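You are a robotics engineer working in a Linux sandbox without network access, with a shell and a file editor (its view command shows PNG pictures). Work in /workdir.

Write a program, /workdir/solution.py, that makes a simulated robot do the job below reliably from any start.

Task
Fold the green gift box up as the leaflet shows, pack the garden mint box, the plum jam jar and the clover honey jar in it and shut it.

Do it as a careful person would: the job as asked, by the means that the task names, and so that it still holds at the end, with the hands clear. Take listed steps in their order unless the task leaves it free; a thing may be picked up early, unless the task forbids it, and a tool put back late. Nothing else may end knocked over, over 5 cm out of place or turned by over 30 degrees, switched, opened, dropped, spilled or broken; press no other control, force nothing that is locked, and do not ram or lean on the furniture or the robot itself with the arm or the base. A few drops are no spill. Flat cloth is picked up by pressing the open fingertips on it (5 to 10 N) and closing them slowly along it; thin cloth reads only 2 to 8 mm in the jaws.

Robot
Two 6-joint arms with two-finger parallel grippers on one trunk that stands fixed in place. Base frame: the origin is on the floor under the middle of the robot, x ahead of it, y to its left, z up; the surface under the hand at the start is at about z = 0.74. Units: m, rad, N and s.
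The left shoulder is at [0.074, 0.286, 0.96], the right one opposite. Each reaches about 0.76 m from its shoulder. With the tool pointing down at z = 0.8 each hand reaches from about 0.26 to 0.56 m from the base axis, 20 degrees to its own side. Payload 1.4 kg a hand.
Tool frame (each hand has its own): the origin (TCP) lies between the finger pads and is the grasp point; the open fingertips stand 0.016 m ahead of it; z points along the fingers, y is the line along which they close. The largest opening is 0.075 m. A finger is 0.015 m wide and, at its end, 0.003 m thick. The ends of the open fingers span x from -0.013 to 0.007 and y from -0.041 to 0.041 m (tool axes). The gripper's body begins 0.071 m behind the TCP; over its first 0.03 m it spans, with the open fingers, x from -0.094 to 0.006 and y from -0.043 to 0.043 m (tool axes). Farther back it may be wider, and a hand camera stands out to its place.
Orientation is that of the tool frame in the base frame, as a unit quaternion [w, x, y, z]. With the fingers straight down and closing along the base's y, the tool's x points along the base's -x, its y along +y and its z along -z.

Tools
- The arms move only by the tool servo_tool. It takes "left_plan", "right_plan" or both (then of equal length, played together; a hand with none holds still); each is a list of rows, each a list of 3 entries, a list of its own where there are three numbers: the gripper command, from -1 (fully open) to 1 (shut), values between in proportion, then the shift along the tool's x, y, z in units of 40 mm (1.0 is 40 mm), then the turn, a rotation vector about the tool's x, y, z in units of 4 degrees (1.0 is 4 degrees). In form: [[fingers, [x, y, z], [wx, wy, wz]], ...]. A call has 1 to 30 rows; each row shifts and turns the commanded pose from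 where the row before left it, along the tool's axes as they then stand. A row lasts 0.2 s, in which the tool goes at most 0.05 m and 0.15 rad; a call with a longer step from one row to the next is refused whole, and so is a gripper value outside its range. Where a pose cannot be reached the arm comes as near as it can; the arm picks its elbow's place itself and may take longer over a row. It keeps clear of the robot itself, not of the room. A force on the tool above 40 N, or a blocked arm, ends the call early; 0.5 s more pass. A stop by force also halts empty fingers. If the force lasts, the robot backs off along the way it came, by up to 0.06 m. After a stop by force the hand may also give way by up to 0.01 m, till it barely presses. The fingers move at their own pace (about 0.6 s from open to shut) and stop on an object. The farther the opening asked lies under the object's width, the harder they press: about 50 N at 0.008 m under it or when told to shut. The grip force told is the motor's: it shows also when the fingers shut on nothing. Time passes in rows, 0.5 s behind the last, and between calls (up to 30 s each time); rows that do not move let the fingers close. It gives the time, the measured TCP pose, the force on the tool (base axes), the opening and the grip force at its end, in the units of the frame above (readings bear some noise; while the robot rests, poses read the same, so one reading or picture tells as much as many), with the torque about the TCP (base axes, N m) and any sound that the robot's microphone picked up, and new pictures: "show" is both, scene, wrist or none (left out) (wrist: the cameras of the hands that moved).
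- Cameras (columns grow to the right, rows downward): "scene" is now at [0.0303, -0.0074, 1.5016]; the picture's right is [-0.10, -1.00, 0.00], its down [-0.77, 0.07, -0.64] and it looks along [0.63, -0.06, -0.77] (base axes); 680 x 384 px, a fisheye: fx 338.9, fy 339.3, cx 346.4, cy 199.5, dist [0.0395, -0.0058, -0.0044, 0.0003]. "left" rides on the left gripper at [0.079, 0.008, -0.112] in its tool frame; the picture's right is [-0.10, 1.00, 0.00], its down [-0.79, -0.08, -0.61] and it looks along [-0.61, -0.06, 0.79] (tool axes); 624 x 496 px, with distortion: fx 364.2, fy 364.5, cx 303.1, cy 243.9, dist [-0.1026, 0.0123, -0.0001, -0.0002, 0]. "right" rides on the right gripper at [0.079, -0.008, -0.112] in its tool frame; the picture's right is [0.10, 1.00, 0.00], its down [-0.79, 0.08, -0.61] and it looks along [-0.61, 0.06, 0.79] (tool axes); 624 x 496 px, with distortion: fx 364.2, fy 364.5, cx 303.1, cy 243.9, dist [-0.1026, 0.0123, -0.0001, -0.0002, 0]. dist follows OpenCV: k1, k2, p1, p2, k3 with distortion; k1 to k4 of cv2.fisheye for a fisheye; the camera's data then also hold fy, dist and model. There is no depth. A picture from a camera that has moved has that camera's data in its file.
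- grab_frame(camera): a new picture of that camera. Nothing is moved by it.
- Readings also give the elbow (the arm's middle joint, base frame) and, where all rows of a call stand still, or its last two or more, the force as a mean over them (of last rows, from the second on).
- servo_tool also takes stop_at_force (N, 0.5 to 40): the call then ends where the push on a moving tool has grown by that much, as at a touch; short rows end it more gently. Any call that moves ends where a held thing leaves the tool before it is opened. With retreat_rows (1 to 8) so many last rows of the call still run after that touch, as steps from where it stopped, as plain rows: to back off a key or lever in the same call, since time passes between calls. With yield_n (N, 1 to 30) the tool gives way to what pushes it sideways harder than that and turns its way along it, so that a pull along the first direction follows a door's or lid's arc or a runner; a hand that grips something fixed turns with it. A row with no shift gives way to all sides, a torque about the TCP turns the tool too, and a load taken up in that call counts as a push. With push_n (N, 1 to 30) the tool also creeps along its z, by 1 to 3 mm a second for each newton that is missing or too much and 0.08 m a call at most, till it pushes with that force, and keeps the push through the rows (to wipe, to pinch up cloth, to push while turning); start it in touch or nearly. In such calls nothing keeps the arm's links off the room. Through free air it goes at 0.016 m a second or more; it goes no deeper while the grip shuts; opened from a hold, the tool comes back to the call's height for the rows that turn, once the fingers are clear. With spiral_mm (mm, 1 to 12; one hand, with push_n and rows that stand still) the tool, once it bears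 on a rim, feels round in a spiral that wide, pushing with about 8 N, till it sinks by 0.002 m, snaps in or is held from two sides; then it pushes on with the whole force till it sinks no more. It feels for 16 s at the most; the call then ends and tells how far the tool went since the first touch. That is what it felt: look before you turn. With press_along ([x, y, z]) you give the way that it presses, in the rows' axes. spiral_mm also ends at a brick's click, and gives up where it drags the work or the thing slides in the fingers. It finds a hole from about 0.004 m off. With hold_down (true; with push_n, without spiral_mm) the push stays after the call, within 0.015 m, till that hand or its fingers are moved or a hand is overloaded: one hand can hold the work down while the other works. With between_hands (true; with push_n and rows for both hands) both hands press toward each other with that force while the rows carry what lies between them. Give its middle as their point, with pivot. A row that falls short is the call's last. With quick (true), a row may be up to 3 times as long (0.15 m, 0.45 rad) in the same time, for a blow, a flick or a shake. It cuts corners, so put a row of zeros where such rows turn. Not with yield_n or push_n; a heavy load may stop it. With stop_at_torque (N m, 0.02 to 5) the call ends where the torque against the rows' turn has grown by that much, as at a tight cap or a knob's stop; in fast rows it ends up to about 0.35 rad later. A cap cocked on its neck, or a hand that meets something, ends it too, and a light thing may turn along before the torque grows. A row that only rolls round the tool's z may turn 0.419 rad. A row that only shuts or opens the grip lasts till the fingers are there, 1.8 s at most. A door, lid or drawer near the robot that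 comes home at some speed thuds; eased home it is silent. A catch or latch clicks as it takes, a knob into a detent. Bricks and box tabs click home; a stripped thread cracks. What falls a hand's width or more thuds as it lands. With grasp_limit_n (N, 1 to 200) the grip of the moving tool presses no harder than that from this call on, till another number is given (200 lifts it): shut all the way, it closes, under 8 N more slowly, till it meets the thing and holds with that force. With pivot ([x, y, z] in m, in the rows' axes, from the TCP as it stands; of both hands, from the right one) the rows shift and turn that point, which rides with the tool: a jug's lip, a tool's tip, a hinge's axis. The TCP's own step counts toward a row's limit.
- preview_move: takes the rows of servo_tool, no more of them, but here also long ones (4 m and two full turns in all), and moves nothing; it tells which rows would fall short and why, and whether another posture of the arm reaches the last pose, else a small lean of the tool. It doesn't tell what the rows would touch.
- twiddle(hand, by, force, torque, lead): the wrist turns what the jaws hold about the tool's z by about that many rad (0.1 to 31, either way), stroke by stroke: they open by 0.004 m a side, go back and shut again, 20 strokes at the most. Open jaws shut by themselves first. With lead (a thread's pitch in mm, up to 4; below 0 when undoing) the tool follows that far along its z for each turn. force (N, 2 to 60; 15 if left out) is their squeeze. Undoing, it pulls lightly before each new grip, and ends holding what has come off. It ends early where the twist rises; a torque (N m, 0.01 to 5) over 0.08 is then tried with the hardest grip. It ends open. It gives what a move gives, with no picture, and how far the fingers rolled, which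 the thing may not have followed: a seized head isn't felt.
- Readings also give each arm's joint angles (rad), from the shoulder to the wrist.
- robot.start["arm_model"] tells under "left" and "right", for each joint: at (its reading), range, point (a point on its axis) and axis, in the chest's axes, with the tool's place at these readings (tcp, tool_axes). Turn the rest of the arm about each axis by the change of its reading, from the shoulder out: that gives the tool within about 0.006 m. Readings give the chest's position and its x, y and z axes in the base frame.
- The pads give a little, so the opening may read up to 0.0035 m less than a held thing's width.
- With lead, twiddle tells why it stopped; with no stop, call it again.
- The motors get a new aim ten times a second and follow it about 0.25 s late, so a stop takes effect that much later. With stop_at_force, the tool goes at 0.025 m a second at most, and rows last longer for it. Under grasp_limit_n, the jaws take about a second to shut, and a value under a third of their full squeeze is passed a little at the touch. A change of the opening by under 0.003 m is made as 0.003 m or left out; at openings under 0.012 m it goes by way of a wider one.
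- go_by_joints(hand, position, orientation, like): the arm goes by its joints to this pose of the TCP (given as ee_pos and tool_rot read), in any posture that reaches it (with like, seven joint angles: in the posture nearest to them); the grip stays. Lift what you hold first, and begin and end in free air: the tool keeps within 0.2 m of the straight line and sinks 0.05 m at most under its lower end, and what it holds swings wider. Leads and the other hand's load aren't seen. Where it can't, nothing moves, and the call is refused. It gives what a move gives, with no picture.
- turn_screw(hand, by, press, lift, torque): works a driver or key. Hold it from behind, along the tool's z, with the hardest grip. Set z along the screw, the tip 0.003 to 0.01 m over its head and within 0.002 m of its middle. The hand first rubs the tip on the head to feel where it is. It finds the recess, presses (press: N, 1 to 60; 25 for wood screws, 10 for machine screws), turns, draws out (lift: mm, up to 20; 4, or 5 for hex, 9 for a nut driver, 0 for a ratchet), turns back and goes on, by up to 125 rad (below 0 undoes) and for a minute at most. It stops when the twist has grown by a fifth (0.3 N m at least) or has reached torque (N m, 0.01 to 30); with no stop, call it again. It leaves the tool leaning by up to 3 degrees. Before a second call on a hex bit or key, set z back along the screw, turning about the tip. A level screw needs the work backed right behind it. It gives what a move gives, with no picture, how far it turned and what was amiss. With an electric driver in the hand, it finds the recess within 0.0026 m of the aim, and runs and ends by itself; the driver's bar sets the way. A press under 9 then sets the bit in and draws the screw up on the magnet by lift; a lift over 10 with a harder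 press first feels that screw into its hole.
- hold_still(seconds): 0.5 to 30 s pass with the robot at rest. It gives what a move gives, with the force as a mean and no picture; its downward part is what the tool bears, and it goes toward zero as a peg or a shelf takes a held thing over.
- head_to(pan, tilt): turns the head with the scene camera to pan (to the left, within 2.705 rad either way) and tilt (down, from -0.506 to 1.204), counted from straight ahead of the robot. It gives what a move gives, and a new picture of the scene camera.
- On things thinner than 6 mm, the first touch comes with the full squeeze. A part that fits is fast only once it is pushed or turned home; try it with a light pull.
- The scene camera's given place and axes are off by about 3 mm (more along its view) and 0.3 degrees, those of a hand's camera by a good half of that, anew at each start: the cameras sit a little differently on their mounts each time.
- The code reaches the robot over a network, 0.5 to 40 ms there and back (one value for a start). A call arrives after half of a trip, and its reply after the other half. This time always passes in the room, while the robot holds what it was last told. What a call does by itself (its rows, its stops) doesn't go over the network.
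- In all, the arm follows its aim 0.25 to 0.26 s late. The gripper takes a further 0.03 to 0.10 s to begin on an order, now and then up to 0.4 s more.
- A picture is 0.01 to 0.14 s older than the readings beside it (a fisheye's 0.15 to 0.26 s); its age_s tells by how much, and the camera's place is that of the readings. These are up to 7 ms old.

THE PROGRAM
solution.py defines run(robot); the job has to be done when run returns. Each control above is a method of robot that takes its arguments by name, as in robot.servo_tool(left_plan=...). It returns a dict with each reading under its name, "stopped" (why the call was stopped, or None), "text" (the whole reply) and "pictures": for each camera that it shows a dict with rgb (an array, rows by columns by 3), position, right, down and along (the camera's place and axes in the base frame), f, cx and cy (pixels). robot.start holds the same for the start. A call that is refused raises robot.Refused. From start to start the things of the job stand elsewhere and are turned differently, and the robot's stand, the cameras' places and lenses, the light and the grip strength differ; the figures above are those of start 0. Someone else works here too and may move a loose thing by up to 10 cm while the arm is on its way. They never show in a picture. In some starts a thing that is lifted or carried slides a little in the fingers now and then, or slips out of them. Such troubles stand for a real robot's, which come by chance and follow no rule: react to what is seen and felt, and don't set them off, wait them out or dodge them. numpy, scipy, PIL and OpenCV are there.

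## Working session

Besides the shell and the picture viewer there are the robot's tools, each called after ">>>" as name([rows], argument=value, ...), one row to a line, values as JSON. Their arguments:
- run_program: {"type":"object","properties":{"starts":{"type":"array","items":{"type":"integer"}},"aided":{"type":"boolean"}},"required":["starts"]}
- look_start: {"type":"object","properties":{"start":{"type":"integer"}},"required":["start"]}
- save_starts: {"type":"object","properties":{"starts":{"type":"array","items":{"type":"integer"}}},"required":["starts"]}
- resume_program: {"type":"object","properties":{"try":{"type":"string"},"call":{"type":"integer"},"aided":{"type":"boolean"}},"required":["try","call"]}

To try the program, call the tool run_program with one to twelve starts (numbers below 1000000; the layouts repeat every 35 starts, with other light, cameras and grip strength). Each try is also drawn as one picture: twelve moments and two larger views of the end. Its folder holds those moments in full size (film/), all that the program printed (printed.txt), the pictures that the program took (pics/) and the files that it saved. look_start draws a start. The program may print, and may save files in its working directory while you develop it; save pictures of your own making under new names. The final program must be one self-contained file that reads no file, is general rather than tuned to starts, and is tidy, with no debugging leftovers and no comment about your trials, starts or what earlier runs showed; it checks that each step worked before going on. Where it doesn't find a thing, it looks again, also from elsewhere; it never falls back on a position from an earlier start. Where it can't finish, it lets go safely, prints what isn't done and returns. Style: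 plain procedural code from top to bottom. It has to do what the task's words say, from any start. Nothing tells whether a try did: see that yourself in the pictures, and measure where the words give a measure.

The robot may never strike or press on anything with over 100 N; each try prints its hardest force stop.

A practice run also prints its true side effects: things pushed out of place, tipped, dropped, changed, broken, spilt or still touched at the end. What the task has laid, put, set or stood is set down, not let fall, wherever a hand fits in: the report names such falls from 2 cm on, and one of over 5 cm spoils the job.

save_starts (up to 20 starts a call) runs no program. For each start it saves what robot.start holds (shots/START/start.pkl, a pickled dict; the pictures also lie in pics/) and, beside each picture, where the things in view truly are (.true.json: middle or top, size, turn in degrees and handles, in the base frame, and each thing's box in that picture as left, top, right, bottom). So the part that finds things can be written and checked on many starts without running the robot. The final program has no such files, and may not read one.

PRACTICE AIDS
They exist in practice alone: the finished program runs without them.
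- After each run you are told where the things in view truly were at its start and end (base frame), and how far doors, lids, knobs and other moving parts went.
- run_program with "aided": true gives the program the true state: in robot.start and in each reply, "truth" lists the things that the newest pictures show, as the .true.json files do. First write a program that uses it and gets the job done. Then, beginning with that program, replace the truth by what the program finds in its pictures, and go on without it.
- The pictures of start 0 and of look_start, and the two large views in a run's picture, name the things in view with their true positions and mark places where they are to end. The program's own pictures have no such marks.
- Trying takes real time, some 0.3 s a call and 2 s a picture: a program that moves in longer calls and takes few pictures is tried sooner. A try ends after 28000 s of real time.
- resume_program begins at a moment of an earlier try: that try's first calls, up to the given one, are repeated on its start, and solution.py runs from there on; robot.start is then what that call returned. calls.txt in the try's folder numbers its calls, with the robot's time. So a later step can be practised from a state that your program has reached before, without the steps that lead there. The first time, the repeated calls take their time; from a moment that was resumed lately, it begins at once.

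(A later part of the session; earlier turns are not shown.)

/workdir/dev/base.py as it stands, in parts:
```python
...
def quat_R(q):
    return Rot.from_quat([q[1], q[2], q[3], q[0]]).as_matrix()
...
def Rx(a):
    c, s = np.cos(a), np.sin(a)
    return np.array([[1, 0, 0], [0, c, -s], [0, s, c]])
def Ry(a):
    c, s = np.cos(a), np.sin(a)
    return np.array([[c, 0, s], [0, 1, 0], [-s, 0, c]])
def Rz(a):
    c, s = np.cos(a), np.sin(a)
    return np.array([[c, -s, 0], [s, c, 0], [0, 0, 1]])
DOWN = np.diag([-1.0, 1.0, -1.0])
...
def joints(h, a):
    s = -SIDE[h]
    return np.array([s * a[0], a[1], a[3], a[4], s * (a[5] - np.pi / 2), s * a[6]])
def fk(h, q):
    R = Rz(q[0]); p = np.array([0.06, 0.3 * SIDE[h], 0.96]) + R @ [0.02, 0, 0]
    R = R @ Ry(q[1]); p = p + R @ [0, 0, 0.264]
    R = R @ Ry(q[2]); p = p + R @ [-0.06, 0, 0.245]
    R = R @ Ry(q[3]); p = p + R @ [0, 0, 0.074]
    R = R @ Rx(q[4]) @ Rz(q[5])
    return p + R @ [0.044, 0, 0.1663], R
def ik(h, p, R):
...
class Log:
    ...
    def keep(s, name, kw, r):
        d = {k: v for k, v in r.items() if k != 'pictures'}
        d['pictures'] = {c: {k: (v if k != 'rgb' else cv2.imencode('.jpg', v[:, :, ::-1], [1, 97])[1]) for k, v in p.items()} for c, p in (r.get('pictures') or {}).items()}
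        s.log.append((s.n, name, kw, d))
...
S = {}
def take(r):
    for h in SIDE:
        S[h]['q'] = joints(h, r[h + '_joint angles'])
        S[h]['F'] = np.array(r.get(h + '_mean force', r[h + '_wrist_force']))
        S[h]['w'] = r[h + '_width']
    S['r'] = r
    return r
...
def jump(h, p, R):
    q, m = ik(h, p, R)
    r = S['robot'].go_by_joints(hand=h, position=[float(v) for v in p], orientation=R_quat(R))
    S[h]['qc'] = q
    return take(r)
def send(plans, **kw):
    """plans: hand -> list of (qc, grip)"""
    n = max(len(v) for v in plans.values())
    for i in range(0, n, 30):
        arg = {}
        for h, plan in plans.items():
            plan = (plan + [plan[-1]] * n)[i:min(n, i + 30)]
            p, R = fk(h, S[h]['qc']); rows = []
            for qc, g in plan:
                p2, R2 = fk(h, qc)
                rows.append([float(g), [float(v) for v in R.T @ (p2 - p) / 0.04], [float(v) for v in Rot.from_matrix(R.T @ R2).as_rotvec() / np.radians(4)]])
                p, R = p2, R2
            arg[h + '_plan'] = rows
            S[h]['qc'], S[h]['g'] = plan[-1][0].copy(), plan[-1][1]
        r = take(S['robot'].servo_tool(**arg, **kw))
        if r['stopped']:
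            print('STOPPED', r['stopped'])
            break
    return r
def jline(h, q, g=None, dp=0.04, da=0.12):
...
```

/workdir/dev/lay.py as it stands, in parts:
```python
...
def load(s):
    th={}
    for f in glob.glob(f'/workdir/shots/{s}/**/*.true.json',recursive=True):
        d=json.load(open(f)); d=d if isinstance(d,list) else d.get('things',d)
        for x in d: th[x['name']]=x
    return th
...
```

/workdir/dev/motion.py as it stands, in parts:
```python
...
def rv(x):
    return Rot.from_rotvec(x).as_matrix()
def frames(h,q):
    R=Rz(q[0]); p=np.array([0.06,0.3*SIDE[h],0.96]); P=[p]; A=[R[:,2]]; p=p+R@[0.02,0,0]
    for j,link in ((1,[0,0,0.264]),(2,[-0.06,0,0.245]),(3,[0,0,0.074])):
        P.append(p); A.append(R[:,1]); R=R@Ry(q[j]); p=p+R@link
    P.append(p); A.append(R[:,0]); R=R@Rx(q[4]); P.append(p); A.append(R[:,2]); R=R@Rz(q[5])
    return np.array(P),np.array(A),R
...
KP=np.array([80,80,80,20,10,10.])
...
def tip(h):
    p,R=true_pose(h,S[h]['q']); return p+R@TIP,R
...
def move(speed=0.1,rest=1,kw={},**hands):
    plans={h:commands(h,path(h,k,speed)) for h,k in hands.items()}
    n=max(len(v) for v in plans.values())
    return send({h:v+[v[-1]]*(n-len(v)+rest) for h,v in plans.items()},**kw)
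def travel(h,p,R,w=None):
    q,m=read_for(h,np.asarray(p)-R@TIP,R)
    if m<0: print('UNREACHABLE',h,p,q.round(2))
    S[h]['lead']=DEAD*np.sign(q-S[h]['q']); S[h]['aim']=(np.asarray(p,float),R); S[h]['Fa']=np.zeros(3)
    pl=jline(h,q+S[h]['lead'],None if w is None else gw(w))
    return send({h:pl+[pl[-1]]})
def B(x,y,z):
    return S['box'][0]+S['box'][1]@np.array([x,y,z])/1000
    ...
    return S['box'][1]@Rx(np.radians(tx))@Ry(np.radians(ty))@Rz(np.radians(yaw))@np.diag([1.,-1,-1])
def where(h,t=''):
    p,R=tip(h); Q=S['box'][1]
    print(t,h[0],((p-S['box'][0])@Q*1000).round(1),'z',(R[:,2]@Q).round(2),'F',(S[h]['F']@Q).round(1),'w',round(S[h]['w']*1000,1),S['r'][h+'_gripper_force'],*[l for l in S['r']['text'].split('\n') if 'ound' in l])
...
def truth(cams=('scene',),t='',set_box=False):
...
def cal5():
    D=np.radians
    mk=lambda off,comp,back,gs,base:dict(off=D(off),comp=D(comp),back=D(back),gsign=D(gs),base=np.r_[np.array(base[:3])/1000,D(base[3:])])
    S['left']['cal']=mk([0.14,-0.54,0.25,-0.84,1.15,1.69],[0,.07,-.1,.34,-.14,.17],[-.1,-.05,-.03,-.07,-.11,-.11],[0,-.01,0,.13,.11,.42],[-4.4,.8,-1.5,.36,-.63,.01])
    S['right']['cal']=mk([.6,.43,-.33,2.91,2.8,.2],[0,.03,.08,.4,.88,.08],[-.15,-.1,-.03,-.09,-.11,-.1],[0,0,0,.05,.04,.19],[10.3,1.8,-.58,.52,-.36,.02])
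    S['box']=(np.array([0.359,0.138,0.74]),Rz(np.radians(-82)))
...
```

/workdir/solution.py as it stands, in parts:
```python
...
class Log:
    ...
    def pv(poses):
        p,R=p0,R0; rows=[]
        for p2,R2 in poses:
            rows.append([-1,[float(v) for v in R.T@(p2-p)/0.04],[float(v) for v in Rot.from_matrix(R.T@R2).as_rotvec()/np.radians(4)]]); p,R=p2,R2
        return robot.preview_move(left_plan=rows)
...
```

```bash
cd /workdir/dev
python3 - <<'E'
s=open('base.py').read()
s=s.replace("""        if r['stopped']:
            print('STOPPED', r['stopped'])
            break
""","""        if r['stopped'] or 'out of reach' in r['text']:
            raise RuntimeError(str(r['stopped']) + ' '.join(l for l in r['text'].split('\\n') if 'reach' in l))
""")
open('base.py','w').write(s)
s=open('motion.py').read()
s=s.replace("""def where(""","""def hand(cam,pitch=0,roll=0):
    \"\"\"tool down with its camera toward azimuth cam (box frame), leaned toward the camera's side by pitch, toward cam+90 by roll\"\"\"
    return S['box'][1]@Rz(np.radians(cam))@Rx(np.radians(-roll))@Ry(np.radians(pitch))@np.diag([1.,-1,-1])
def V(x,y,z): return S['box'][1]@np.array([x,y,z],float)
def where(""")
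open('motion.py','w').write(s)
E
cat > e7.py <<'E'
def main(robot):
    cal5()
    jump('right',[0.28,-0.35,0.95],DOWN); jump('left',[0.36,0.2,0.92],DOWN)
    take(robot.head_to(pan=0.3,tilt=1.0)); take(robot.hold_still(seconds=0.5))
    R=hand(-90,10)
    travel('left',B(0,0,40),R,0.075)
    move(left=[(B(0,0,10),R,0.075)]); move(left=[(B(0,0,3),R,0.075,[0,0,-8])],speed=0.03); where('left','press')
    S['box']=(np.array([0.38,0.18,0.74]),Rz(np.radians(-97))); R=hand(-90,10)
    move(left=[(B(0,0,3),R,0.075,[0,0,-8])],speed=0.05,rest=2); where('left','dragged')
    move(left=[(B(0,0,60),R,0.075)])
    truth(('scene',),set_box=True)
    RH=hand(-20,33)
    travel('right',B(120,-50,100),RH,0)
    R=hand(180,20,0)
    travel('left',B(-120,240,80),R,0)
    move(right=[(B(70,-38,40),RH,0),(B(70,-38,10),RH,0)],left=[(B(-120,240,10),R,0)])
    move(right=[(B(70,-38,3),RH,0,[0,0,-20])],left=[(B(-120,240,0),R,0,[0,0,-2])],speed=0.03); where('right','hold'); where('left','table')
    move(left=[(B(-120,224,0),R,0,V(0,-2,-2)),(B(-120,223,0),R,0,V(0,-5,-1))],speed=0.03); where('left','edge')
    truth(('scene','left','right'))
    def pt(a,sink):
        b=a+min(14,a)*1.0
        y=59+63*np.cos(np.radians(a))+98*np.cos(np.radians(b))+3.5; z=63*np.sin(np.radians(a))+98*np.sin(np.radians(b))-sink
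        return B(-120,y,z)
    def key(a): return (pt(a,max(0,a-20)*0.2),R,0,V(0,-4*max(0.1,np.cos(np.radians(a*1.3))),0))
    move(left=[key(a) for a in (3,6,10,15)],speed=0.05); where('left'); truth(('scene','right'),'15')
    a0=15
    for top in (45,75,95,110):
        move(left=[key(a) for a in range(a0,top+1,5)],speed=0.08,rest=2); where('left'); truth(('scene','right'),'top %d'%top)
        a0=top-35
        move(left=[key(a)[:3] for a in range(top,a0-1,-5)],speed=0.12,rest=3); truth(('scene','right'),'rel')
    move(left=[(pt(70,0)+V(-.08,.02,.02),R,0)]); truth(('scene','right','left'),'away')
E
./mk e7.py; cat > chk.py <<'E'
# dry run of an experiment against an ideal robot
import sys,numpy as np
src=open('/workdir/solution.py').read(); G={}; exec(src,G)
import pickle
class Fake:
    Refused=Exception
    def __init__(s,st):
        s.start=dict(pickle.load(open(f'/workdir/shots/{st}/start.pkl','rb'))); s.start['pictures']={}; s.d=dict(s.start); s.t=0
    def put(s,h,q):
        k=-G['SIDE'][h]; s.d[h+'_joint angles']=[k*q[0],q[1],0,q[2],q[3],k*q[4]+np.pi/2,k*q[5]]
    def go_by_joints(s,hand,position,orientation):
        q,m=G['ik'](hand,position,G['quat_R'](orientation)); s.put(hand,q); s.t+=1.2
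        if m<0: print('JUMP UNREACHABLE',hand,position)
        return dict(s.d)
    def servo_tool(s,**k):
        for h in('left','right'):
            if h+'_plan' in k: s.put(h,G['S'][h]['qc']); n=len(k[h+'_plan'])
        s.t+=n*.2+.5
        return dict(s.d)
    def __getattr__(s,n): return lambda **k:dict(s.d)
r=Fake(5); G['run'](r); print('sim time',r.t)
print(''.join(l for l in open('out.txt') if 'UNREACH' in l or 'Error' in l or 'File' in l)[:1500])
E
python3 chk.py
```

```text
sim time 49.800000000000004
UNREACHABLE left [0.6328354 0.2698569 0.82     ] [-0.02  1.36  0.24  1.6   0.33  1.65]
UNREACHABLE left [0.633 0.27  0.802] [-0.02  1.39  0.24  1.57  0.33  1.65]
UNREACHABLE left [0.633 0.27  0.785] [-0.02  1.42  0.24  1.54  0.33  1.65]
UNREACHABLE left [0.633 0.27  0.768] [-0.02  1.45  0.24  1.51  0.33  1.65]
UNREACHABLE left [0.633 0.27  0.75 ] [-0.02  1.48  0.24  1.48  0.33  1.65]
UNREACHABLE left [0.633 0.27  0.745] [-0.02  1.49  0.24  1.47  0.33  1.65]
UNREACHABLE left [0.633 0.27  0.74 ] [-0.02  1.5   0.24  1.46  0.33  1.65]
UNREACHABLE left [0.628 0.271 0.74 ] [-0.02  1.5   0.24  1.46  0.33  1.65]
UNREACHABLE left [0.622 0.271 0.74 ] [-0.02  1.5   0.24  1.46  0.33  1.66]
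UNREACHABLE left [0.617 0.272 0.74 ] [-0.02  1.5   0.24  1.46  0.33  1.66]
UNREACHABLE left [0.616 0.272 0.74 ] [-0.02  1.5   0.24  1.46  0.33  1.66]
UNREACHABLE left [0.616 0.272 0.747] [-0.02  1.49  0.24  1.47  0.33  1.66]
UNREACHABLE left [0.616 0.272 0.754] [-0.02  1.48  0.24  1.49  0.33  1.66]
UNREACHABLE left [0.615 0.272 0.76 ] [-0.02  1.46  0.24  1.5   0.33  1.66]
UNREACHABLE left [0.614 0.272 0.767] [-0.02  1.45  0.24  1.51  0.33  1.66]
UNREACHABLE left [0.612 0.272 0.776] [-0.02  1.43  0.24  1.53  0.33  1.66]
UNREACHABLE left [0.61  0.273 0.784] [-0.01  1.42  0.24  1.54  0.33  1.66]
UNREACHABLE left [0.607 0.273 0.791] [-0.01  1.41  0.24  1.56  0.33  1.66]
UNREACHABLE left [0.605 0.273 0.797] [-0.01  1.39  0.24  1.57  0.33  1.66]
UNREACHABLE left [0.602 0.274 0.804] [-0.01  1.38  0.24  1.58  
```

```bash
cd /workdir/dev; python3 - <<'E'
s=open('e7.py').read()
i=s.index("    RH=hand(-20,33)")
s=s[:i]+'''    RH=hand(-10,33)
    travel('right',B(130,0,100),RH,0)
    R=hand(180,20,0); X=-45
    travel('left',B(X,-135,60),R,0)
    move(right=[(B(70,15,40),RH,0),(B(70,15,10),RH,0)],left=[(B(X,-135,10),R,0)])
    move(right=[(B(70,15,3),RH,0,[0,0,-20])],left=[(B(X,-135,0),R,0,[0,0,-2])],speed=0.03); where('right','hold'); where('left','table')
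    move(left=[(B(X,-126,0),R,0,V(0,2,-2)),(B(X,-125,0),R,0,V(0,4,-1))],speed=0.03); where('left','edge')
    truth(('scene','left','right'))
    def pt(a,sink):
        return B(X,-59-62.6*np.cos(np.radians(a))-3.5-1.5*np.sin(np.radians(a)),62.6*np.sin(np.radians(a))-sink) if a<=90 else B(X,-59-5+50*np.tan(np.radians(a-90))*(1-(a-90)/200),50*(1-(a-90)/200))
    def key(a): return (pt(a,max(0,a-25)*0.19),R,0,V(0,3.5*max(0.1,np.cos(np.radians(a*1.1))),0))
    move(left=[key(a) for a in (3,6,10,15)],speed=0.05); where('left'); truth(('scene','right'),'15')
    a0=15
    for top in (60,90,110,130):
        move(left=[key(a) for a in range(a0,top+1,5)],speed=0.08,rest=2); where('left'); truth(('scene','right'),'top %d'%top)
        a0=top-40
        move(left=[key(a)[:3] for a in range(top,a0-1,-5)],speed=0.12,rest=3); truth(('scene','right'),'rel')
    move(left=[(pt(70,0)+V(-.02,-.02,.04),R,0)],right=[(B(70,15,3),RH,0),(B(100,15,90),RH,0)]); truth(('scene','right','left'),'away')
'''
open('e7.py','w').write(s)
E
./mk e7.py; python3 chk.py
```

```text
sim time 50.599999999999994
```

>>> run_program(starts=[5], aided=true)

```text
start 5: the program ran to its end; ended at 53 s after 49 calls; force stops 0; side effects: none; picture: runs/011_start5/film.png
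truly, at the start (base frame, m): green gift box middle [0.359, 0.138, 0.741], turned -82.0 degrees; garden mint box middle [0.359, -0.195, 0.758], turned 62.0 degrees; green gift box inside top [0.363, 0.138, 0.743], turned -82.0 degrees; plum jam jar middle [0.505, -0.274, 0.764], turned 62.0 degrees; clover honey jar middle [0.432, -0.234, 0.764], turned 62.0 degrees; green gift box front wall middle [0.27, 0.125, 0.741], turned to 0.0 degrees (shut 90.0, open 0.0); green gift box right front ear middle [0.288, 0.005, 0.741], turned to -0.0 degrees (shut 90.0, open 0.0); green gift box right outer wall middle [0.378, 0.009, 0.741], turned to -0.0 degrees (shut 90.0, open 0.0); green gift box right wall top middle [0.383, -0.026, 0.741], turned to 0.0 degrees (shut 90.0, open 0.0); green gift box back wall middle [0.449, 0.151, 0.741], turned to -0.0 degrees (shut 90.0, open 0.0); preserves tray middle [0.43, -0.233, 0.745], turned 62.0 degrees; green gift box right back ear middle [0.465, 0.03, 0.741], turned to 0.0 degrees (shut 90.0, open 0.0); green gift box right inner wall middle [0.388, -0.06, 0.741], turned to 0.0 degrees (shut 90.0, open 0.0); green gift box left front ear middle [0.253, 0.245, 0.741], turned to -0.0 degrees (shut 90.0, open 0.0); green gift box left outer wall middle [0.34, 0.266, 0.741], turned to -0.0 degrees (shut 90.0, open 0.0); green gift box left back ear middle [0.43, 0.27, 0.741], turned to 0.0 degrees (shut 90.0, open 0.0)
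truly, at the end (base frame, m): green gift box middle [0.372, 0.161, 0.741], turned -84.0 degrees; garden mint box middle [0.359, -0.195, 0.758], turned 62.0 degrees; green gift box inside top [0.376, 0.162, 0.743], turned -84.0 degrees; plum jam jar middle [0.505, -0.274, 0.764], turned 62.0 degrees; clover honey jar middle [0.432, -0.234, 0.764], turned 62.0 degrees; green gift box right outer wall middle [0.384, 0.032, 0.742], turned to 0.0 degrees (shut 90.0, open 0.0); green gift box right wall top middle [0.388, -0.003, 0.742], turned to -0.0 degrees (shut 90.0, open 0.0); green gift box right back ear middle [0.472, 0.049, 0.742], turned to 0.0 degrees (shut 90.0, open 0.0); green gift box left front ear middle [0.271, 0.273, 0.742], turned to 0.0 degrees (shut 90.0, open 0.0); green gift box front wall middle [0.282, 0.152, 0.742], turned to 0.0 degrees (shut 90.0, open 0.0); green gift box right inner wall middle [0.391, -0.037, 0.742], turned to -0.0 degrees (shut 90.0, open 0.0); green gift box right front ear middle [0.295, 0.032, 0.742], turned to 0.0 degrees (shut 90.0, open 0.0); green gift box back wall middle [0.462, 0.17, 0.742], turned to 0.0 degrees (shut 90.0, open 0.0); green gift box left outer wall middle [0.359, 0.291, 0.741], turned to -0.0 degrees (shut 90.0, open 0.0); green gift box left wall top middle [0.356, 0.325, 0.741], turned to 0.0 degrees (shut 90.0, open 0.0); green gift box right lid wing middle [0.562, 0.069, 0.742], turned to 0.0 degrees (shut 90.0, open 0.0)
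truly, parts that move: green gift box front wall turns from 90 (shut) to 0 (open) degrees: 0 at the start, 0 to 0 on the way, 0 at the end; green gift box right front ear turns from 90 (shut) to 0 (open) degrees: -0 at the start, -0 to -0 on the way, 0 at the end; green gift box right outer wall turns from 90 (shut) to 0 (open) degrees: -0 at the start, -0 to -0 on the way, 0 at the end; green gift box right wall top turns from 90 (shut) to 0 (open) degrees: 0 at the start, 0 to 0 on the way, -0 at the end; green gift box back wall turns from 90 (shut) to 0 (open) degrees: -0 at the start, -0 to -0 on the way, 0 at the end; green gift box right back ear turns from 90 (shut) to 0 (open) degrees: 0 at the start, 0 to 0 on the way, 0 at the end; green gift box right inner wall turns from 90 (shut) to 0 (open) degrees: 0 at the start, 0 to 0 on the way, -0 at the end; green gift box left front ear turns from 90 (shut) to 0 (open) degrees: -0 at the start, -0 to -0 on the way, 0 at the end
```

```bash
cd /workdir/dev; ./pr 011
```

```text
== /workdir/runs/011_start5
press l [-1.6 -3.7 3.7] z [-0.01 0.16 -0.99] F [-1.1 0.2 9.8] w 74.8 0.0
dragged l [17.6 -16.5 6.3] z [0.07 0.11 -0.99] F [4.4 -3.3 10.8] w 74.6 0.0
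 T #10 ([0.372, 0.161, 0.742], -84.0, 0) B=0 F=0 lbe=0 lfe=0 lid=0 low=0 lwt=0 rbe=0 rfe=0 row=0 rwt=0
hold r [75.8 6.4 -0.7] z [-0.52 0.07 -0.85] F [1.8 -2.1 24.8] w 0.0 37.8
table l [-48.7 -140.2 1.5] z [0.33 -0.01 -0.94] F [-3. -1.3 17.1] w 0.0 41.7
edge l [-49.2 -138.2 1.8] z [0.33 -0.04 -0.94] F [-0.8 -7.7 10.1] w 0.0 41.9
 T #18 ([0.372, 0.161, 0.741], -84.0, 0) B=0 F=0 lfe=0 lid=0 low=0 lwt=0 rbe=0 rfe=0 riw=0 rlw=0 row=0 rwt=0
 l [-38.5 -106.8 22.6] z [0.36 0.06 -0.93] F [1.1 -0.5 -2.9] w 0.0 41.4
 T 15 #21 ([0.372, 0.161, 0.741], -84.0, 0) B=0 F=0 lfe=0 lid=0 low=0 rbe=0 rfe=0 riw=0 rlw=0 row=0 rwt=0
 l [-46.9 -86.2 49.1] z [0.33 0.03 -0.94] F [-0.4 -2.3 0.2] w 0.0 41.5
 T top 60 #24 ([0.372, 0.161, 0.741], -84.0, 0) B=0 F=0 lfe=0 liw=0 low=0 rbe=0 rfe=0 riw=0 rlw=0 row=0 rwt=0
 T rel #27 ([0.372, 0.161, 0.741], -84.0, 0) B=0 F=0 lfe=0 lid=0 low=0 rbe=0 rfe=0 riw=0 rlw=0 row=0 rwt=0
 l [-47.2 -59. 48.8] z [0.33 0.02 -0.95] F [-0. -2.3 0.3] w 0.0 41.8
 T top 90 #30 ([0.372, 0.161, 0.741], -84.0, 0) B=0 F=0 lfe=0 low=0 lwt=0 rbe=0 rfe=0 riw=0 rlw=0 row=0 rwt=0
 T rel #33 ([0.372, 0.161, 0.741], -84.0, 0) B=0 F=0 lfe=0 lid=0 low=0 rbe=0 rfe=0 riw=0 rlw=0 row=0 rwt=0
 l [-46.8 -44. 43.6] z [0.33 0.01 -0.94] F [-0.1 -2.3 0.3] w 0.0 41.5
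 T top 110 #36 ([0.372, 0.161, 0.741], -84.0, 0) B=0 F=0 lbe=0 lfe=0 low=0 lwt=0 rbe=0 rfe=0 riw=0 row=0 rwt=0
 T rel #39 ([0.372, 0.161, 0.741], -84.0, 0) B=0 F=0 lfe=0 liw=0 low=0 rbe=0 rfe=0 riw=0 rlw=0 row=0 rwt=0
 l [-45.1 -28.3 39.9] z [0.34 0.01 -0.94] F [-0.3 -2.1 0.2] w 0.0 41.2
 T top 130 #42 ([0.372, 0.161, 0.741], -84.0, 0) B=0 F=0 lbe=0 lfe=0 low=0 lwt=0 rbe=0 rfe=0 riw=0 row=0 rwt=0
 T rel #45 ([0.372, 0.161, 0.741], -84.0, 0) B=0 F=0 lfe=0 low=0 lwt=0 rbe=0 rfe=0 riw=0 rlw=0 row=0 rwt=0
 T away #49 ([0.372, 0.161, 0.741], -84.0, 0) B=0 F=0 lfe=0 liw=0 low=0 lwt=0 rbe=0 rfe=0 riw=0 rlw=0 row=0 rwt=0
```

```bash
cd /workdir/dev; cat > an8.py <<'E'
import pickle,glob,sys
exec(open('base.py').read()); exec(open('motion.py').read())
np.set_printoptions(suppress=True,linewidth=200,precision=2)
L=pickle.load(open(glob.glob('../runs/'+sys.argv[1]+'*/log.pkl')[0],'rb'))
h=sys.argv[2]; P=None
for n,name,kw,d in L:
    if name=='go_by_joints' and kw['hand']==h: P=(np.array(kw['position']),quat_R(kw['orientation']))
    if name=='servo_tool' and h+'_plan' in kw and P is not None:
        p,R=P
        for g,t,w in kw[h+'_plan']:
            p=p+R@np.array(t)*0.04; R=R@rv(np.radians(4)*np.array(w))
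        P=(p,R)
    if P is not None and (name=='servo_tool' and h+'_plan' in kw or name=='hold_still'):
        qc,_=ik(h,*P); q=joints(h,d[h+'_joint angles']); Pj,A,R=frames(h,q); p,_=fk(h,q)
        F=np.array(d.get(h+'_mean force',d[h+'_wrist_force'])); T=np.array(d[h+'_torque'])
        tau=np.cross(A,p-Pj)@F+A@T
        print(n,'KP*e',KP*(qc-q),'-JtF',-tau,'sum',KP*(qc-q)+tau,'F',F)
E
python3 an8.py 011 left | sed 's/  */ /g'; python3 an8.py 011 right | sed 's/  */ /g'
```

```text
4 KP*e [-0.39 -2.31 0.97 -0.29 0.02 0.14] -JtF [-0.15 0.14 0.69 0.53 0.08 0.05] sum [-0.24 -2.45 0.27 -0.82 -0.06 0.09] F [ 2.33 -0.37 0.17]
5 KP*e [-0.21 1.39 1.24 -0.57 -0.23 -0.18] -JtF [-0.04 0.32 0.14 -0.08 -0.01 -0.06] sum [-0.17 1.07 1.1 -0.49 -0.21 -0.12] F [0. 0.3 1.2]
6 KP*e [ 0.44 1.64 1.16 -0.41 -0.2 -0.12] -JtF [ 0.4 0.33 0.26 0.02 -0.24 0.08] sum [ 0.04 1.31 0.9 -0.43 0.04 -0.2 ] F [-0.3 -1.3 1. ]
7 KP*e [ 0.02 4.11 1.94 -0.74 -0.1 0.01] -JtF [-0.35 2.87 1.34 -0.32 0.12 -0.04] sum [ 0.37 1.24 0.6 -0.41 -0.22 0.05] F [0. 1.1 9.8]
8 KP*e [ 1.86 3.67 0.74 -1.17 -0.69 0.46] -JtF [ 1.55 2.86 0.82 -0.76 -0.82 0.34] sum [ 0.31 0.8 -0.08 -0.42 0.14 0.12] F [-3.79 -3.96 10.85]
9 KP*e [ 0.59 -1.42 -1. 0.33 -0.16 0.14] -JtF [-0.05 -0.27 -0.21 0.01 -0.04 0.08] sum [ 0.64 -1.15 -0.79 0.32 -0.12 0.06] F [-0.2 0. -0.9]
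12 KP*e [-0.76 -1.2 1.27 -0.41 0.18 0.18] -JtF [-0.22 0.12 0.49 0.31 0.21 -0.05] sum [-0.54 -1.32 0.78 -0.72 -0.03 0.23] F [ 1.7 0.2 -0.3]
13 KP*e [-0.42 1.1 0.62 -0.33 0.15 0.11] -JtF [ 0.12 0.12 0.07 -0.04 -0.14 0.09] sum [-0.54 0.98 0.55 -0.29 0.29 0.02] F [-0.5 -0.8 1. ]
14 KP*e [ 0.07 3.27 0.87 -0.97 -0.01 -0.04] -JtF [-0.25 2.36 0.98 -0.51 0.08 0.04] sum [ 0.32 0.9 -0.11 -0.46 -0.09 -0.08] F [-1.6 2.8 17.1]
15 KP*e [ 0.85 1.4 -2.59 -1.85 -0.54 0.4 ] -JtF [ 0.74 0.3 -1.97 -1.7 -0.72 0.39] sum [ 0.11 1.1 -0.63 -0.16 0.18 0.02] F [-7.7 0. 10.1]
19 KP*e [ 0.79 -1.15 -1.42 0.23 -0.14 0.16] -JtF [ 0.25 -0.53 -0.42 -0.01 -0.24 0.04] sum [ 0.54 -0.62 -1. 0.24 0.1 0.12] F [-0.4 -1.1 -2.9]
22 KP*e [ 0.41 1.06 -1.27 0.24 0.15 0.09] -JtF [ 0.14 -0.28 -0.86 -0.5 -0.1 0.12] sum [ 0.28 1.33 -0.41 0.74 0.24 -0.03] F [-2.29 0.18 0.16]
25 KP*e [-0.44 1.24 1.05 -0.35 -0.16 -0.13] -JtF [-0.08 0.25 0.2 -0.04 0.06 -0.04] sum [-0.36 0.98 0.85 -0.31 -0.22 -0.09] F [0.23 0.59 1.65]
28 KP*e [ 0.65 1.08 -1.35 0.34 0.22 0.13] -JtF [ 0.26 -0.22 -0.78 -0.48 -0.16 0.09] sum [ 0.4 1.31 -0.57 0.82 0.38 0.04] F [-2.27 -0.2 0.31]
31 KP*e [-0.69 -1.72 1.3 -0.39 -0.18 -0.19] -JtF [-0.19 0.14 0.68 0.44 0.11 -0.1 ] sum [-0.5 -1.86 0.62 -0.84 -0.29 -0.09] F [ 2.13 0. -0.73]
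34 KP*e [ 0.29 1.06 -1.29 0.13 0.12 0.11] -JtF [ 0.21 -0.28 -0.84 -0.52 -0.12 0.13] sum [ 0.07 1.34 -0.44 0.65 0.23 -0.01] F [-2.28 -0.15 0.26]
37 KP*e [-0.38 -2.07 1.84 -0.5 -0.15 -0.13] -JtF [-0.14 0.24 0.8 0.51 0.09 -0.16] sum [-0.24 -2.31 1.03 -1.01 -0.23 0.03] F [ 2.24 -0.02 -0.39]
40 KP*e [ 0.76 1.55 -1.4 0.15 0.1 0.19] -JtF [ 0.13 -0.26 -0.79 -0.47 -0.04 0.13] sum [ 0.63 1.81 -0.62 0.62 0.14 0.07] F [-2.11 0.04 0.21]
43 KP*e [-0.12 -1.8 1.49 -0.25 -0.15 -0.12] -JtF [-0.19 0.11 0.63 0.43 0.11 -0.1 ] sum [ 0.06 -1.91 0.86 -0.68 -0.25 -0.03] F [ 2.03 0.05 -0.65]
46 KP*e [ 1.14 -0.83 1.37 0.34 0.17 0.22] -JtF [ 0.01 0.11 0.67 0.61 -0.04 -0.08] sum [ 1.13 -0.93 0.7 -0.27 0.2 0.3 ] F [ 2.1 -1. -1. ]
4 KP*e [ 0.07 -1.35 0.87 -0.37 0.09 -0.11] -JtF [-0.05 0.13 0.59 0.38 0.05 -0.02] sum [ 0.11 -1.48 0.27 -0.74 0.03 -0.09] F [ 1.77 -0.09 0.63]
11 KP*e [ 0.22 2.05 -2.29 -0.37 -0.23 -0.18] -JtF [ 0.45 -0.27 -0.99 -0.71 -0.16 -0.08] sum [-0.23 2.32 -1.3 0.34 -0.07 -0.09] F [-1.5 -2.9 0.2]
13 KP*e [ 0.57 1.97 0.92 -0.62 0.17 0.12] -JtF [ 0.06 0.74 0.32 -0. 0.09 -0.03] sum [ 0.5 1.23 0.6 -0.62 0.08 0.14] F [-0.1 -0.4 1.8]
14 KP*e [-0.16 11.02 4.89 1.13 0.69 -0.02] -JtF [-0.14 11.29 5.87 1.19 1.03 -0.13] sum [-0.02 -0.26 -0.98 -0.06 -0.35 0.11] F [-1.9 -2. 24.8]
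46 KP*e [-0.39 -2.59 -1.12 0.35 -0.16 -0.08] -JtF [ 0.13 -0.88 -0.71 -0.24 -0.15 -0.04] sum [-0.52 -1.71 -0.42 0.59 -0.02 -0.04] F [-0.3 -0.5 -1.8]
```

```bash
cd /workdir/dev; cat >> motion.py <<'E'
def pinch(h,crease,out,length,cam,pitch,tilt,inner=7,grip=6):
    """crease: point (box mm) on the crease; out: azimuth of the flap"""
    o=np.array([np.cos(np.radians(out)),np.sin(np.radians(out)),0]); ax=V(-o[1],o[0],0); c=np.array([*crease,0.])
    def pose(d,a,z=3,w=0.075,F=None):
        T=rv(-ax*np.radians(a))
        k=(B(*(c-o*d+[0,0,z]))+T@V(*o)*w/2,T@hand(cam,pitch),w)
        return k if F is None else k+([0,0,-F],)
    d0=min(inner,68-length-2)
    travel(h,*pose(d0-3,-1,50))
    move(**{h:[pose(d0-3,-1,10)]})
    move(**{h:[pose(d0-3,-1,3,F=15)]},speed=0.03); where(h,'press')
    d=-(((tip(h)[0]-B(*c))@V(*o))*1000-37.5); print('inner finger at',d)
    k=pose(d,-1,3,F=15)
    move(**{h:[(k[0],k[1],0.0,k[3])]},rest=4,kw=dict(grasp_limit_n=grip)); where(h,'squeeze')
    w=S[h]['w']; keys=[]
    for a in list(range(4,tilt,4))+[tilt]:
        k=pose(d,a,3,w=w,F=15); keys.append((k[0],k[1],0.0,k[3]))
    move(**{h:keys},speed=0.05,rest=2); where(h,'tilt'); truth(('scene',h))
    k=pose(d,tilt,3,F=8)
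    move(**{h:[k]},speed=0.05,rest=2,kw=dict(grasp_limit_n=200)); move(**{h:[pose(d-3,tilt*0.6,45),pose(d,0,90)]}); truth(('scene',h),'rel')
E
cat > e8.py <<'E'
def main(robot):
    cal5(); S['box']=(np.array([0.372,0.161,0.74]),Rz(np.radians(-84)))
    jump('right',B(220,-30,120),hand(-10,33)); jump('left',B(-40,-70,100),hand(180)); take(robot.hold_still(seconds=.5))
    X=-45
    pinch('left',(X,-59),-90,62.6,180,0,44)
    truth(('scene',),set_box=True)
    RH=hand(-10,33)
    R=hand(180,20,0)
    move(right=[(B(130,0,100),RH,0),(B(70,15,40),RH,0),(B(70,15,10),RH,0)],left=[(B(X,-128,70),R,0),(B(X,-128,18),R,0)])
    move(right=[(B(70,15,3),RH,0,[0,0,-15])],speed=0.03); where('right','hold'); where('left')
    def pt(a,sink):
        return B(X,-59-62.6*np.cos(np.radians(a))-3.5-1.5*np.sin(np.radians(a)),62.6*np.sin(np.radians(a))-sink) if a<=90 else B(X,-59-5+50*np.tan(np.radians(a-90))*(1-(a-90)/200),50*(1-(a-90)/200))
    def key(a): return (pt(a,6+max(0,a-25)*0.1),R,0,V(0,3*max(0.1,np.cos(np.radians(a*1.1))),0))
    move(left=[key(22)],speed=0.04); where('left'); truth(('scene','right'),'22')
    a0=25
    for top in (60,90,110,130):
        move(left=[key(a) for a in range(a0,top+1,5)],speed=0.08,rest=2); where('left'); truth(('scene','right'),'top %d'%top)
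        a0=top-35
        move(left=[key(a)[:3] for a in range(top,a0-1,-5)],speed=0.12,rest=3); truth(('scene','right'),'rel')
    move(left=[(pt(70,0)+V(-.02,-.02,.04),R,0)],right=[(B(70,15,3),RH,0),(B(100,15,90),RH,0)]); truth(('scene','right','left'),'away')
E
./mk e8.py; python3 chk.py
```

```text
sim time 48.1
```

>>> resume_program(try="011_start5", call=10, aided=true)

```text
start 5: the program ran to its end; ended at 61 s after 48 calls; force stops 0; side effects: none; picture: runs/012_start5/film.png
truly, at the start (base frame, m): green gift box middle [0.359, 0.138, 0.741], turned -82.0 degrees; garden mint box middle [0.359, -0.195, 0.758], turned 62.0 degrees; green gift box inside top [0.363, 0.138, 0.743], turned -82.0 degrees; plum jam jar middle [0.505, -0.274, 0.764], turned 62.0 degrees; clover honey jar middle [0.432, -0.234, 0.764], turned 62.0 degrees; green gift box front wall middle [0.27, 0.125, 0.741], turned to 0.0 degrees (shut 90.0, open 0.0); green gift box right front ear middle [0.288, 0.005, 0.741], turned to -0.0 degrees (shut 90.0, open 0.0); green gift box right outer wall middle [0.378, 0.009, 0.741], turned to -0.0 degrees (shut 90.0, open 0.0); green gift box right wall top middle [0.383, -0.026, 0.741], turned to 0.0 degrees (shut 90.0, open 0.0); green gift box back wall middle [0.449, 0.151, 0.741], turned to -0.0 degrees (shut 90.0, open 0.0); preserves tray middle [0.43, -0.233, 0.745], turned 62.0 degrees; green gift box right back ear middle [0.465, 0.03, 0.741], turned to 0.0 degrees (shut 90.0, open 0.0); green gift box right inner wall middle [0.388, -0.06, 0.741], turned to 0.0 degrees (shut 90.0, open 0.0); green gift box left front ear middle [0.253, 0.245, 0.741], turned to -0.0 degrees (shut 90.0, open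 0.0); green gift box left outer wall middle [0.34, 0.266, 0.741], turned to -0.0 degrees (shut 90.0, open 0.0); green gift box left back ear middle [0.43, 0.27, 0.741], turned to 0.0 degrees (shut 90.0, open 0.0)
truly, at the end (base frame, m): green gift box middle [0.371, 0.162, 0.742], turned -86.0 degrees; garden mint box middle [0.359, -0.195, 0.758], turned 62.0 degrees; green gift box inside top [0.375, 0.162, 0.743], turned -86.0 degrees; plum jam jar middle [0.505, -0.274, 0.764], turned 62.0 degrees; clover honey jar middle [0.432, -0.234, 0.764], turned 62.0 degrees; green gift box right outer wall middle [0.38, 0.032, 0.742], turned to 0.0 degrees (shut 90.0, open 0.0); green gift box right wall top middle [0.383, -0.003, 0.742], turned to 0.0 degrees (shut 90.0, open 0.0); green gift box left front ear middle [0.275, 0.276, 0.752], turned to 0.0 degrees (shut 90.0, open 0.0); green gift box front wall middle [0.283, 0.155, 0.752], turned to 20.3 degrees (shut 90.0, open 0.0); green gift box right back ear middle [0.468, 0.047, 0.742], turned to 0.0 degrees (shut 90.0, open 0.0); green gift box right inner wall middle [0.385, -0.037, 0.742], turned to 0.0 degrees (shut 90.0, open 0.0); green gift box right front ear middle [0.292, 0.035, 0.752], turned to 0.0 degrees (shut 90.0, open 0.0); green gift box back wall middle [0.461, 0.168, 0.741], turned to -0.0 degrees (shut 90.0, open 0.0); green gift box left outer wall middle [0.361, 0.291, 0.741], turned to -0.0 degrees (shut 90.0, open 0.0); green gift box left wall top middle [0.359, 0.326, 0.741], turned to 0.0 degrees (shut 90.0, open 0.0); green gift box right lid wing middle [0.558, 0.065, 0.742], turned to 0.0 degrees (shut 90.0, open 0.0)
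truly, parts that move: green gift box front wall turns from 90 (shut) to 0 (open) degrees: 0 at the start, 0 to 46.5 on the way, 20.3 at the end; green gift box right front ear turns from 90 (shut) to 0 (open) degrees: -0 at the start, -0 to -0 on the way, 0 at the end; green gift box right outer wall turns from 90 (shut) to 0 (open) degrees: -0 at the start, -0 to -0 on the way, 0 at the end; green gift box right wall top turns from 90 (shut) to 0 (open) degrees: 0 at the start, 0 to 0 on the way, 0 at the end; green gift box back wall turns from 90 (shut) to 0 (open) degrees: -0 at the start, -0 to -0 on the way, -0 at the end; green gift box right back ear turns from 90 (shut) to 0 (open) degrees: 0 at the start, 0 to 0 on the way, 0 at the end; green gift box right inner wall turns from 90 (shut) to 0 (open) degrees: 0 at the start, 0 to 0 on the way, 0 at the end; green gift box left front ear turns from 90 (shut) to 0 (open) degrees: -0 at the start, -0 to -0 on the way, 0 at the end
```

```bash
cd /workdir/dev; ./pr 012
```

```text
== /workdir/runs/012_start5
press l [-47.9 -100.1 1.8] z [-0.01 0. -1.] F [0.1 -1.8 16.4] w 74.8 0.1
inner finger at -3.557239294462377
squeeze l [-47.3 -96.9 1.] z [-0. 0.04 -1.] F [0.3 2. 11.5] w 58.2 5.3
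tilt l [-47.3 -83.6 25.6] z [-0.02 -0.7 -0.71] F [0.5 -1.9 13.] w 58.0 5.1
 T #10 ([0.369, 0.16, 0.741], -84.0, 0) B=0 F=46 lbe=0 lfe=0 liw=0 low=0 lwt=0 rfe=0 riw=0 row=0 rwt=0
 T rel #14 ([0.367, 0.16, 0.742], -84.0, 0) F=19 lfe=0 liw=0 low=0 lwt=0 rbe=0 rfe=0 riw=0 row=0 rwt=0
 T #15 ([0.367, 0.16, 0.742], -84.0, 0) F=19 lfe=0 liw=0 low=0 lwt=0 rbe=0 rfe=0 riw=0 row=0 rwt=0
hold r [75.4 9.3 1.6] z [-0.52 0.08 -0.85] F [0.7 -1.3 18.1] w 0.0 41.8
 l [-46.4 -134.2 15.7] z [0.33 -0.01 -0.94] F [0.6 0.3 2.] w 0.0 38.7
 l [-46. -119.9 16.6] z [0.34 0. -0.94] F [0.3 -4.5 1.7] w 0.0 38.1
 T 22 #20 ([0.368, 0.16, 0.741], -84.0, 0) B=0 F=19 lbe=0 lfe=0 lid=0 liw=0 low=0 rbe=0 rfe=0 riw=0 rlw=0 row=0 rwt=0
 l [-44.9 -90.4 44.8] z [0.34 0.02 -0.94] F [-0.1 -1.6 -0.4] w 0.0 38.9
 T top 60 #23 ([0.37, 0.161, 0.741], -85.0, 0) B=0 F=20 lbe=0 lfe=0 lid=0 liw=0 low=0 rbe=0 rfe=0 riw=0 rlw=0 row=0 rwt=0
 T rel #26 ([0.37, 0.161, 0.741], -85.0, 0) B=0 F=20 lbe=0 lfe=0 lid=0 llw=0 low=0 rbe=0 rfe=0 riw=0 rlw=0 row=0 rwt=0
 l [-48.2 -60.8 48.5] z [0.33 0.01 -0.95] F [-0.4 -2.3 0.2] w 0.0 38.3
 T top 90 #29 ([0.37, 0.162, 0.741], -86.0, 0) B=0 F=20 lbe=0 lfe=0 lid=0 liw=0 low=0 rbe=0 rfe=0 riw=0 rlw=0 row=0 rwt=0
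 T rel #32 ([0.37, 0.162, 0.741], -86.0, 0) B=0 F=20 lbe=0 lfe=0 lid=0 liw=0 low=0 rbe=0 rfe=0 riw=0 rlw=0 row=0 rwt=0
 l [-46.8 -46.6 43.8] z [0.33 0.01 -0.94] F [-0.2 -2.2 0.4] w 0.0 38.2
 T top 110 #35 ([0.37, 0.162, 0.741], -86.0, 0) B=0 F=20 lbe=0 lfe=0 liw=0 low=0 lwt=0 rbe=0 rfe=0 riw=0 rlw=0 row=0 rwt=0
 T rel #38 ([0.371, 0.162, 0.741], -86.0, 0) B=0 F=20 lbe=0 lfe=0 lid=0 liw=0 low=0 rbe=0 rfe=0 riw=0 rlw=0 row=0 rwt=0
 l [-45.2 -28.6 39.1] z [0.33 0.01 -0.94] F [-0.2 -2.4 0.3] w 0.0 38.7
 T top 130 #41 ([0.371, 0.162, 0.741], -86.0, 0) B=0 F=20 lbe=0 lfe=0 liw=0 low=0 lwt=0 rbe=0 rfe=0 riw=0 rlw=0 row=0 rwt=0
 T rel #44 ([0.371, 0.162, 0.741], -86.0, 0) B=0 F=20 lbe=0 lfe=0 liw=0 low=0 lwt=0 rbe=0 rfe=0 riw=0 rlw=0 row=0 rwt=0
 T away #48 ([0.371, 0.162, 0.742], -86.0, 0) B=0 F=20 lfe=0 lid=0 liw=0 low=0 lwt=0 rbe=0 rfe=0 riw=0 rlw=0 row=0 rwt=0
```

```bash
cd /workdir/dev; ls ../runs/012*/pics | tr '\n' ' '; python3 sh.py 012 left,right 3 0.85 10,14,20,23,29,35
```

```text
013_scene.json 013_scene.png 024_scene.json 024_scene.png 025_left.json 025_left.png 028_scene.json 028_scene.png 029_left.json 029_left.png 030_scene.json 030_scene.png 035_scene.json 035_scene.png 036_right.json 036_right.png 038_scene.json 038_scene.png 039_right.json 039_right.png 041_scene.json 041_scene.png 042_right.json 042_right.png 044_scene.json 044_scene.png 045_right.json 045_right.png 047_scene.json 047_scene.png 048_right.json 048_right.png 050_scene.json 050_scene.png 051_right.json 051_right.png 053_scene.json 053_scene.png 054_right.json 054_right.png 056_scene.json 056_scene.png 057_right.json 057_right.png 059_scene.json 059_scene.png 060_right.json 060_right.png 062_scene.json 062_scene.png 063_right.json 063_right.png 064_left.json 064_left.png 
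```

View /workdir/runs/012_start5/film.png

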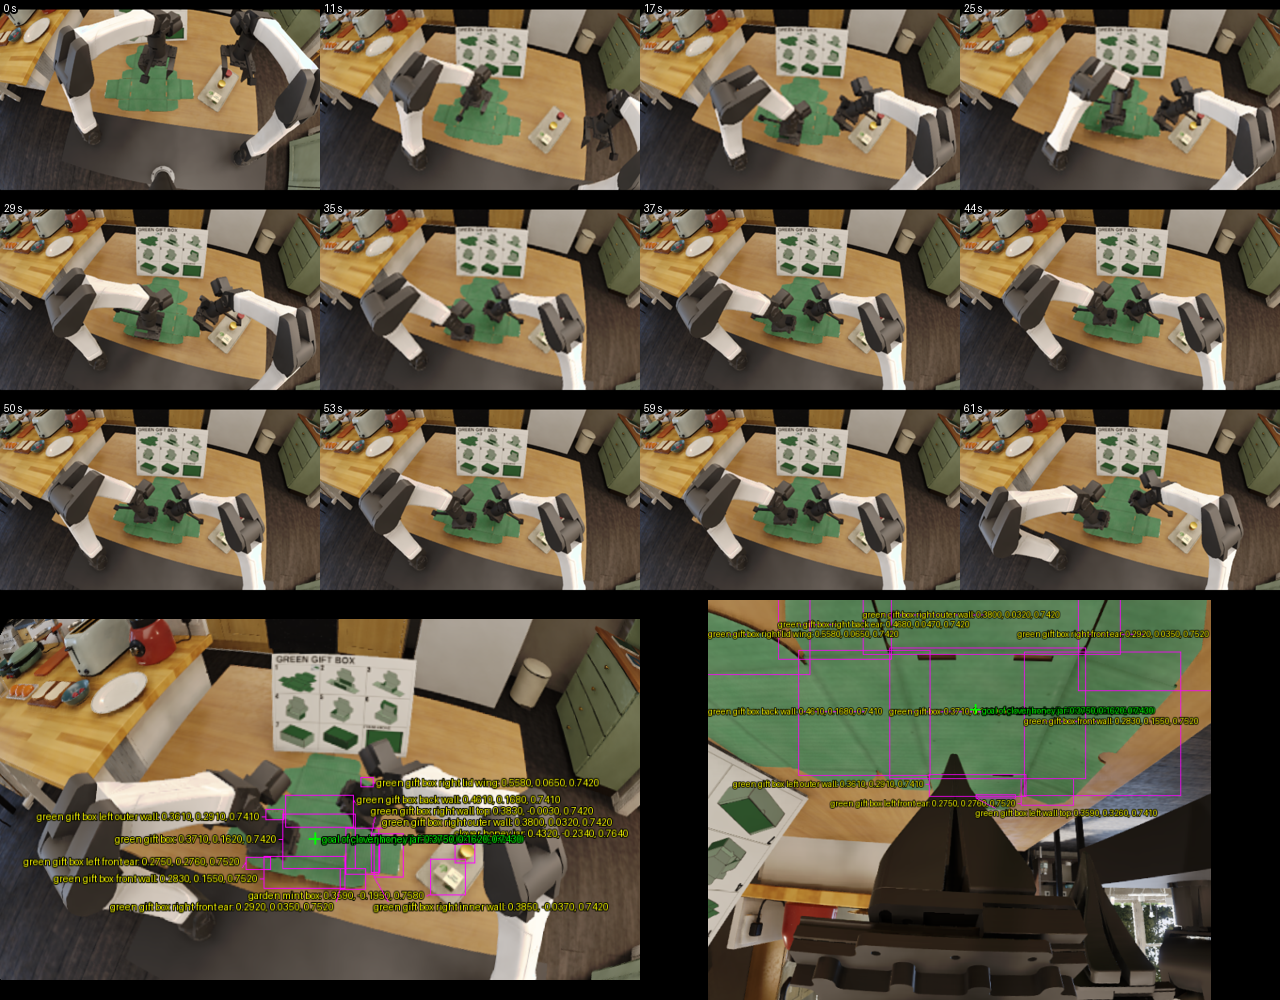

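```bash
cd /workdir/dev
cat > e9.py <<'E'
def main(robot):
    cal5(); S['box']=(np.array([0.372,0.161,0.74]),Rz(np.radians(-84)))
    jump('right',B(260,-30,140),hand(-10,33)); jump('left',B(-40,-70,100),hand(180)); take(robot.hold_still(seconds=.5))
    h='left'; X=-35; d=7
    def pose(t,w,z=3,F=15,g=None,d=d):
        T=rv(V(-1,0,0)*np.radians(t))
        return (B(X,-59+d,z)+T@V(0,-1,0)*w/2,T@hand(180),w if g is None else g,[0,0,-F])
    def gap(th,t,d=d): return (d*np.cos(np.radians(t))+62.6*np.cos(np.radians(th-t))+1.5)/1000
    move(left=[pose(-1,.075,10,0)])
    move(left=[pose(-1,.075)],speed=0.03); where(h,'press')
    th=0
    for k in range(3):
        w=gap(th,0)
        move(left=[pose(0,w,g=w-0.015)],rest=3,kw=dict(grasp_limit_n=7)); where(h,'squeeze')
        move(left=[pose(t,gap(th+t,t),g=w-0.015) for t in range(4,45,4)],speed=0.06,rest=2); where(h,'tilt'); truth(('scene','right'))
        move(left=[pose(40,min(.075,w+0.012)),pose(0,min(.075,w+0.012))],speed=0.08,rest=2); where(h,'back'); th=truth(('scene','right'),'rel').get('F',th+17)
    move(left=[pose(0,gap(a,0)-0.002,d=d) for a in range(th,81,5)]+[pose(0,0.003,d=2,g=0)],speed=0.05,rest=3,kw=dict(grasp_limit_n=12)); where(h,'closed'); truth(('scene','right'))
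    move(left=[pose(t,0.003,d=2,g=0,F=8) for t in range(4,29,4)],speed=0.06,rest=2); where(h,'over'); truth(('scene','right'))
    move(left=[pose(0,0.003,d=2,g=0,F=3)],speed=0.06,rest=2,kw=dict(grasp_limit_n=200)); where(h,'up'); truth(('scene','right'),set_box=True)
    for z,t in ((20,0),(45,0),(70,0),(70,-15)):
        move(left=[pose(t,0.003,z=z,d=2,g=0,F=0)],speed=0.06,rest=2); where(h,'lift'); truth(('scene','right'))
    move(left=[pose(0,0.003,z=4,d=2,g=0,F=0)],speed=0.06,rest=2)
    move(left=[pose(0,0.05,z=6,d=25,F=0),pose(0,0.05,z=90,d=25,F=0)],speed=0.06,rest=2); truth(('scene','right','left'))
E
./mk e9.py; python3 chk.py; cat > pr <<'E'
#!/bin/sh
for d in $(ls -d /workdir/runs/$1*); do echo "== $d"; grep -v '^\.\.\.\.' $d/out.txt | sed -E 's/ [A-Za-z]+=-?0\b//g; s/  */ /g; s/\[ /[/g; s/ \]/]/g' | cut -c1-${W:-220}; done
E
```

```text
sim time 45.20000000000001
```

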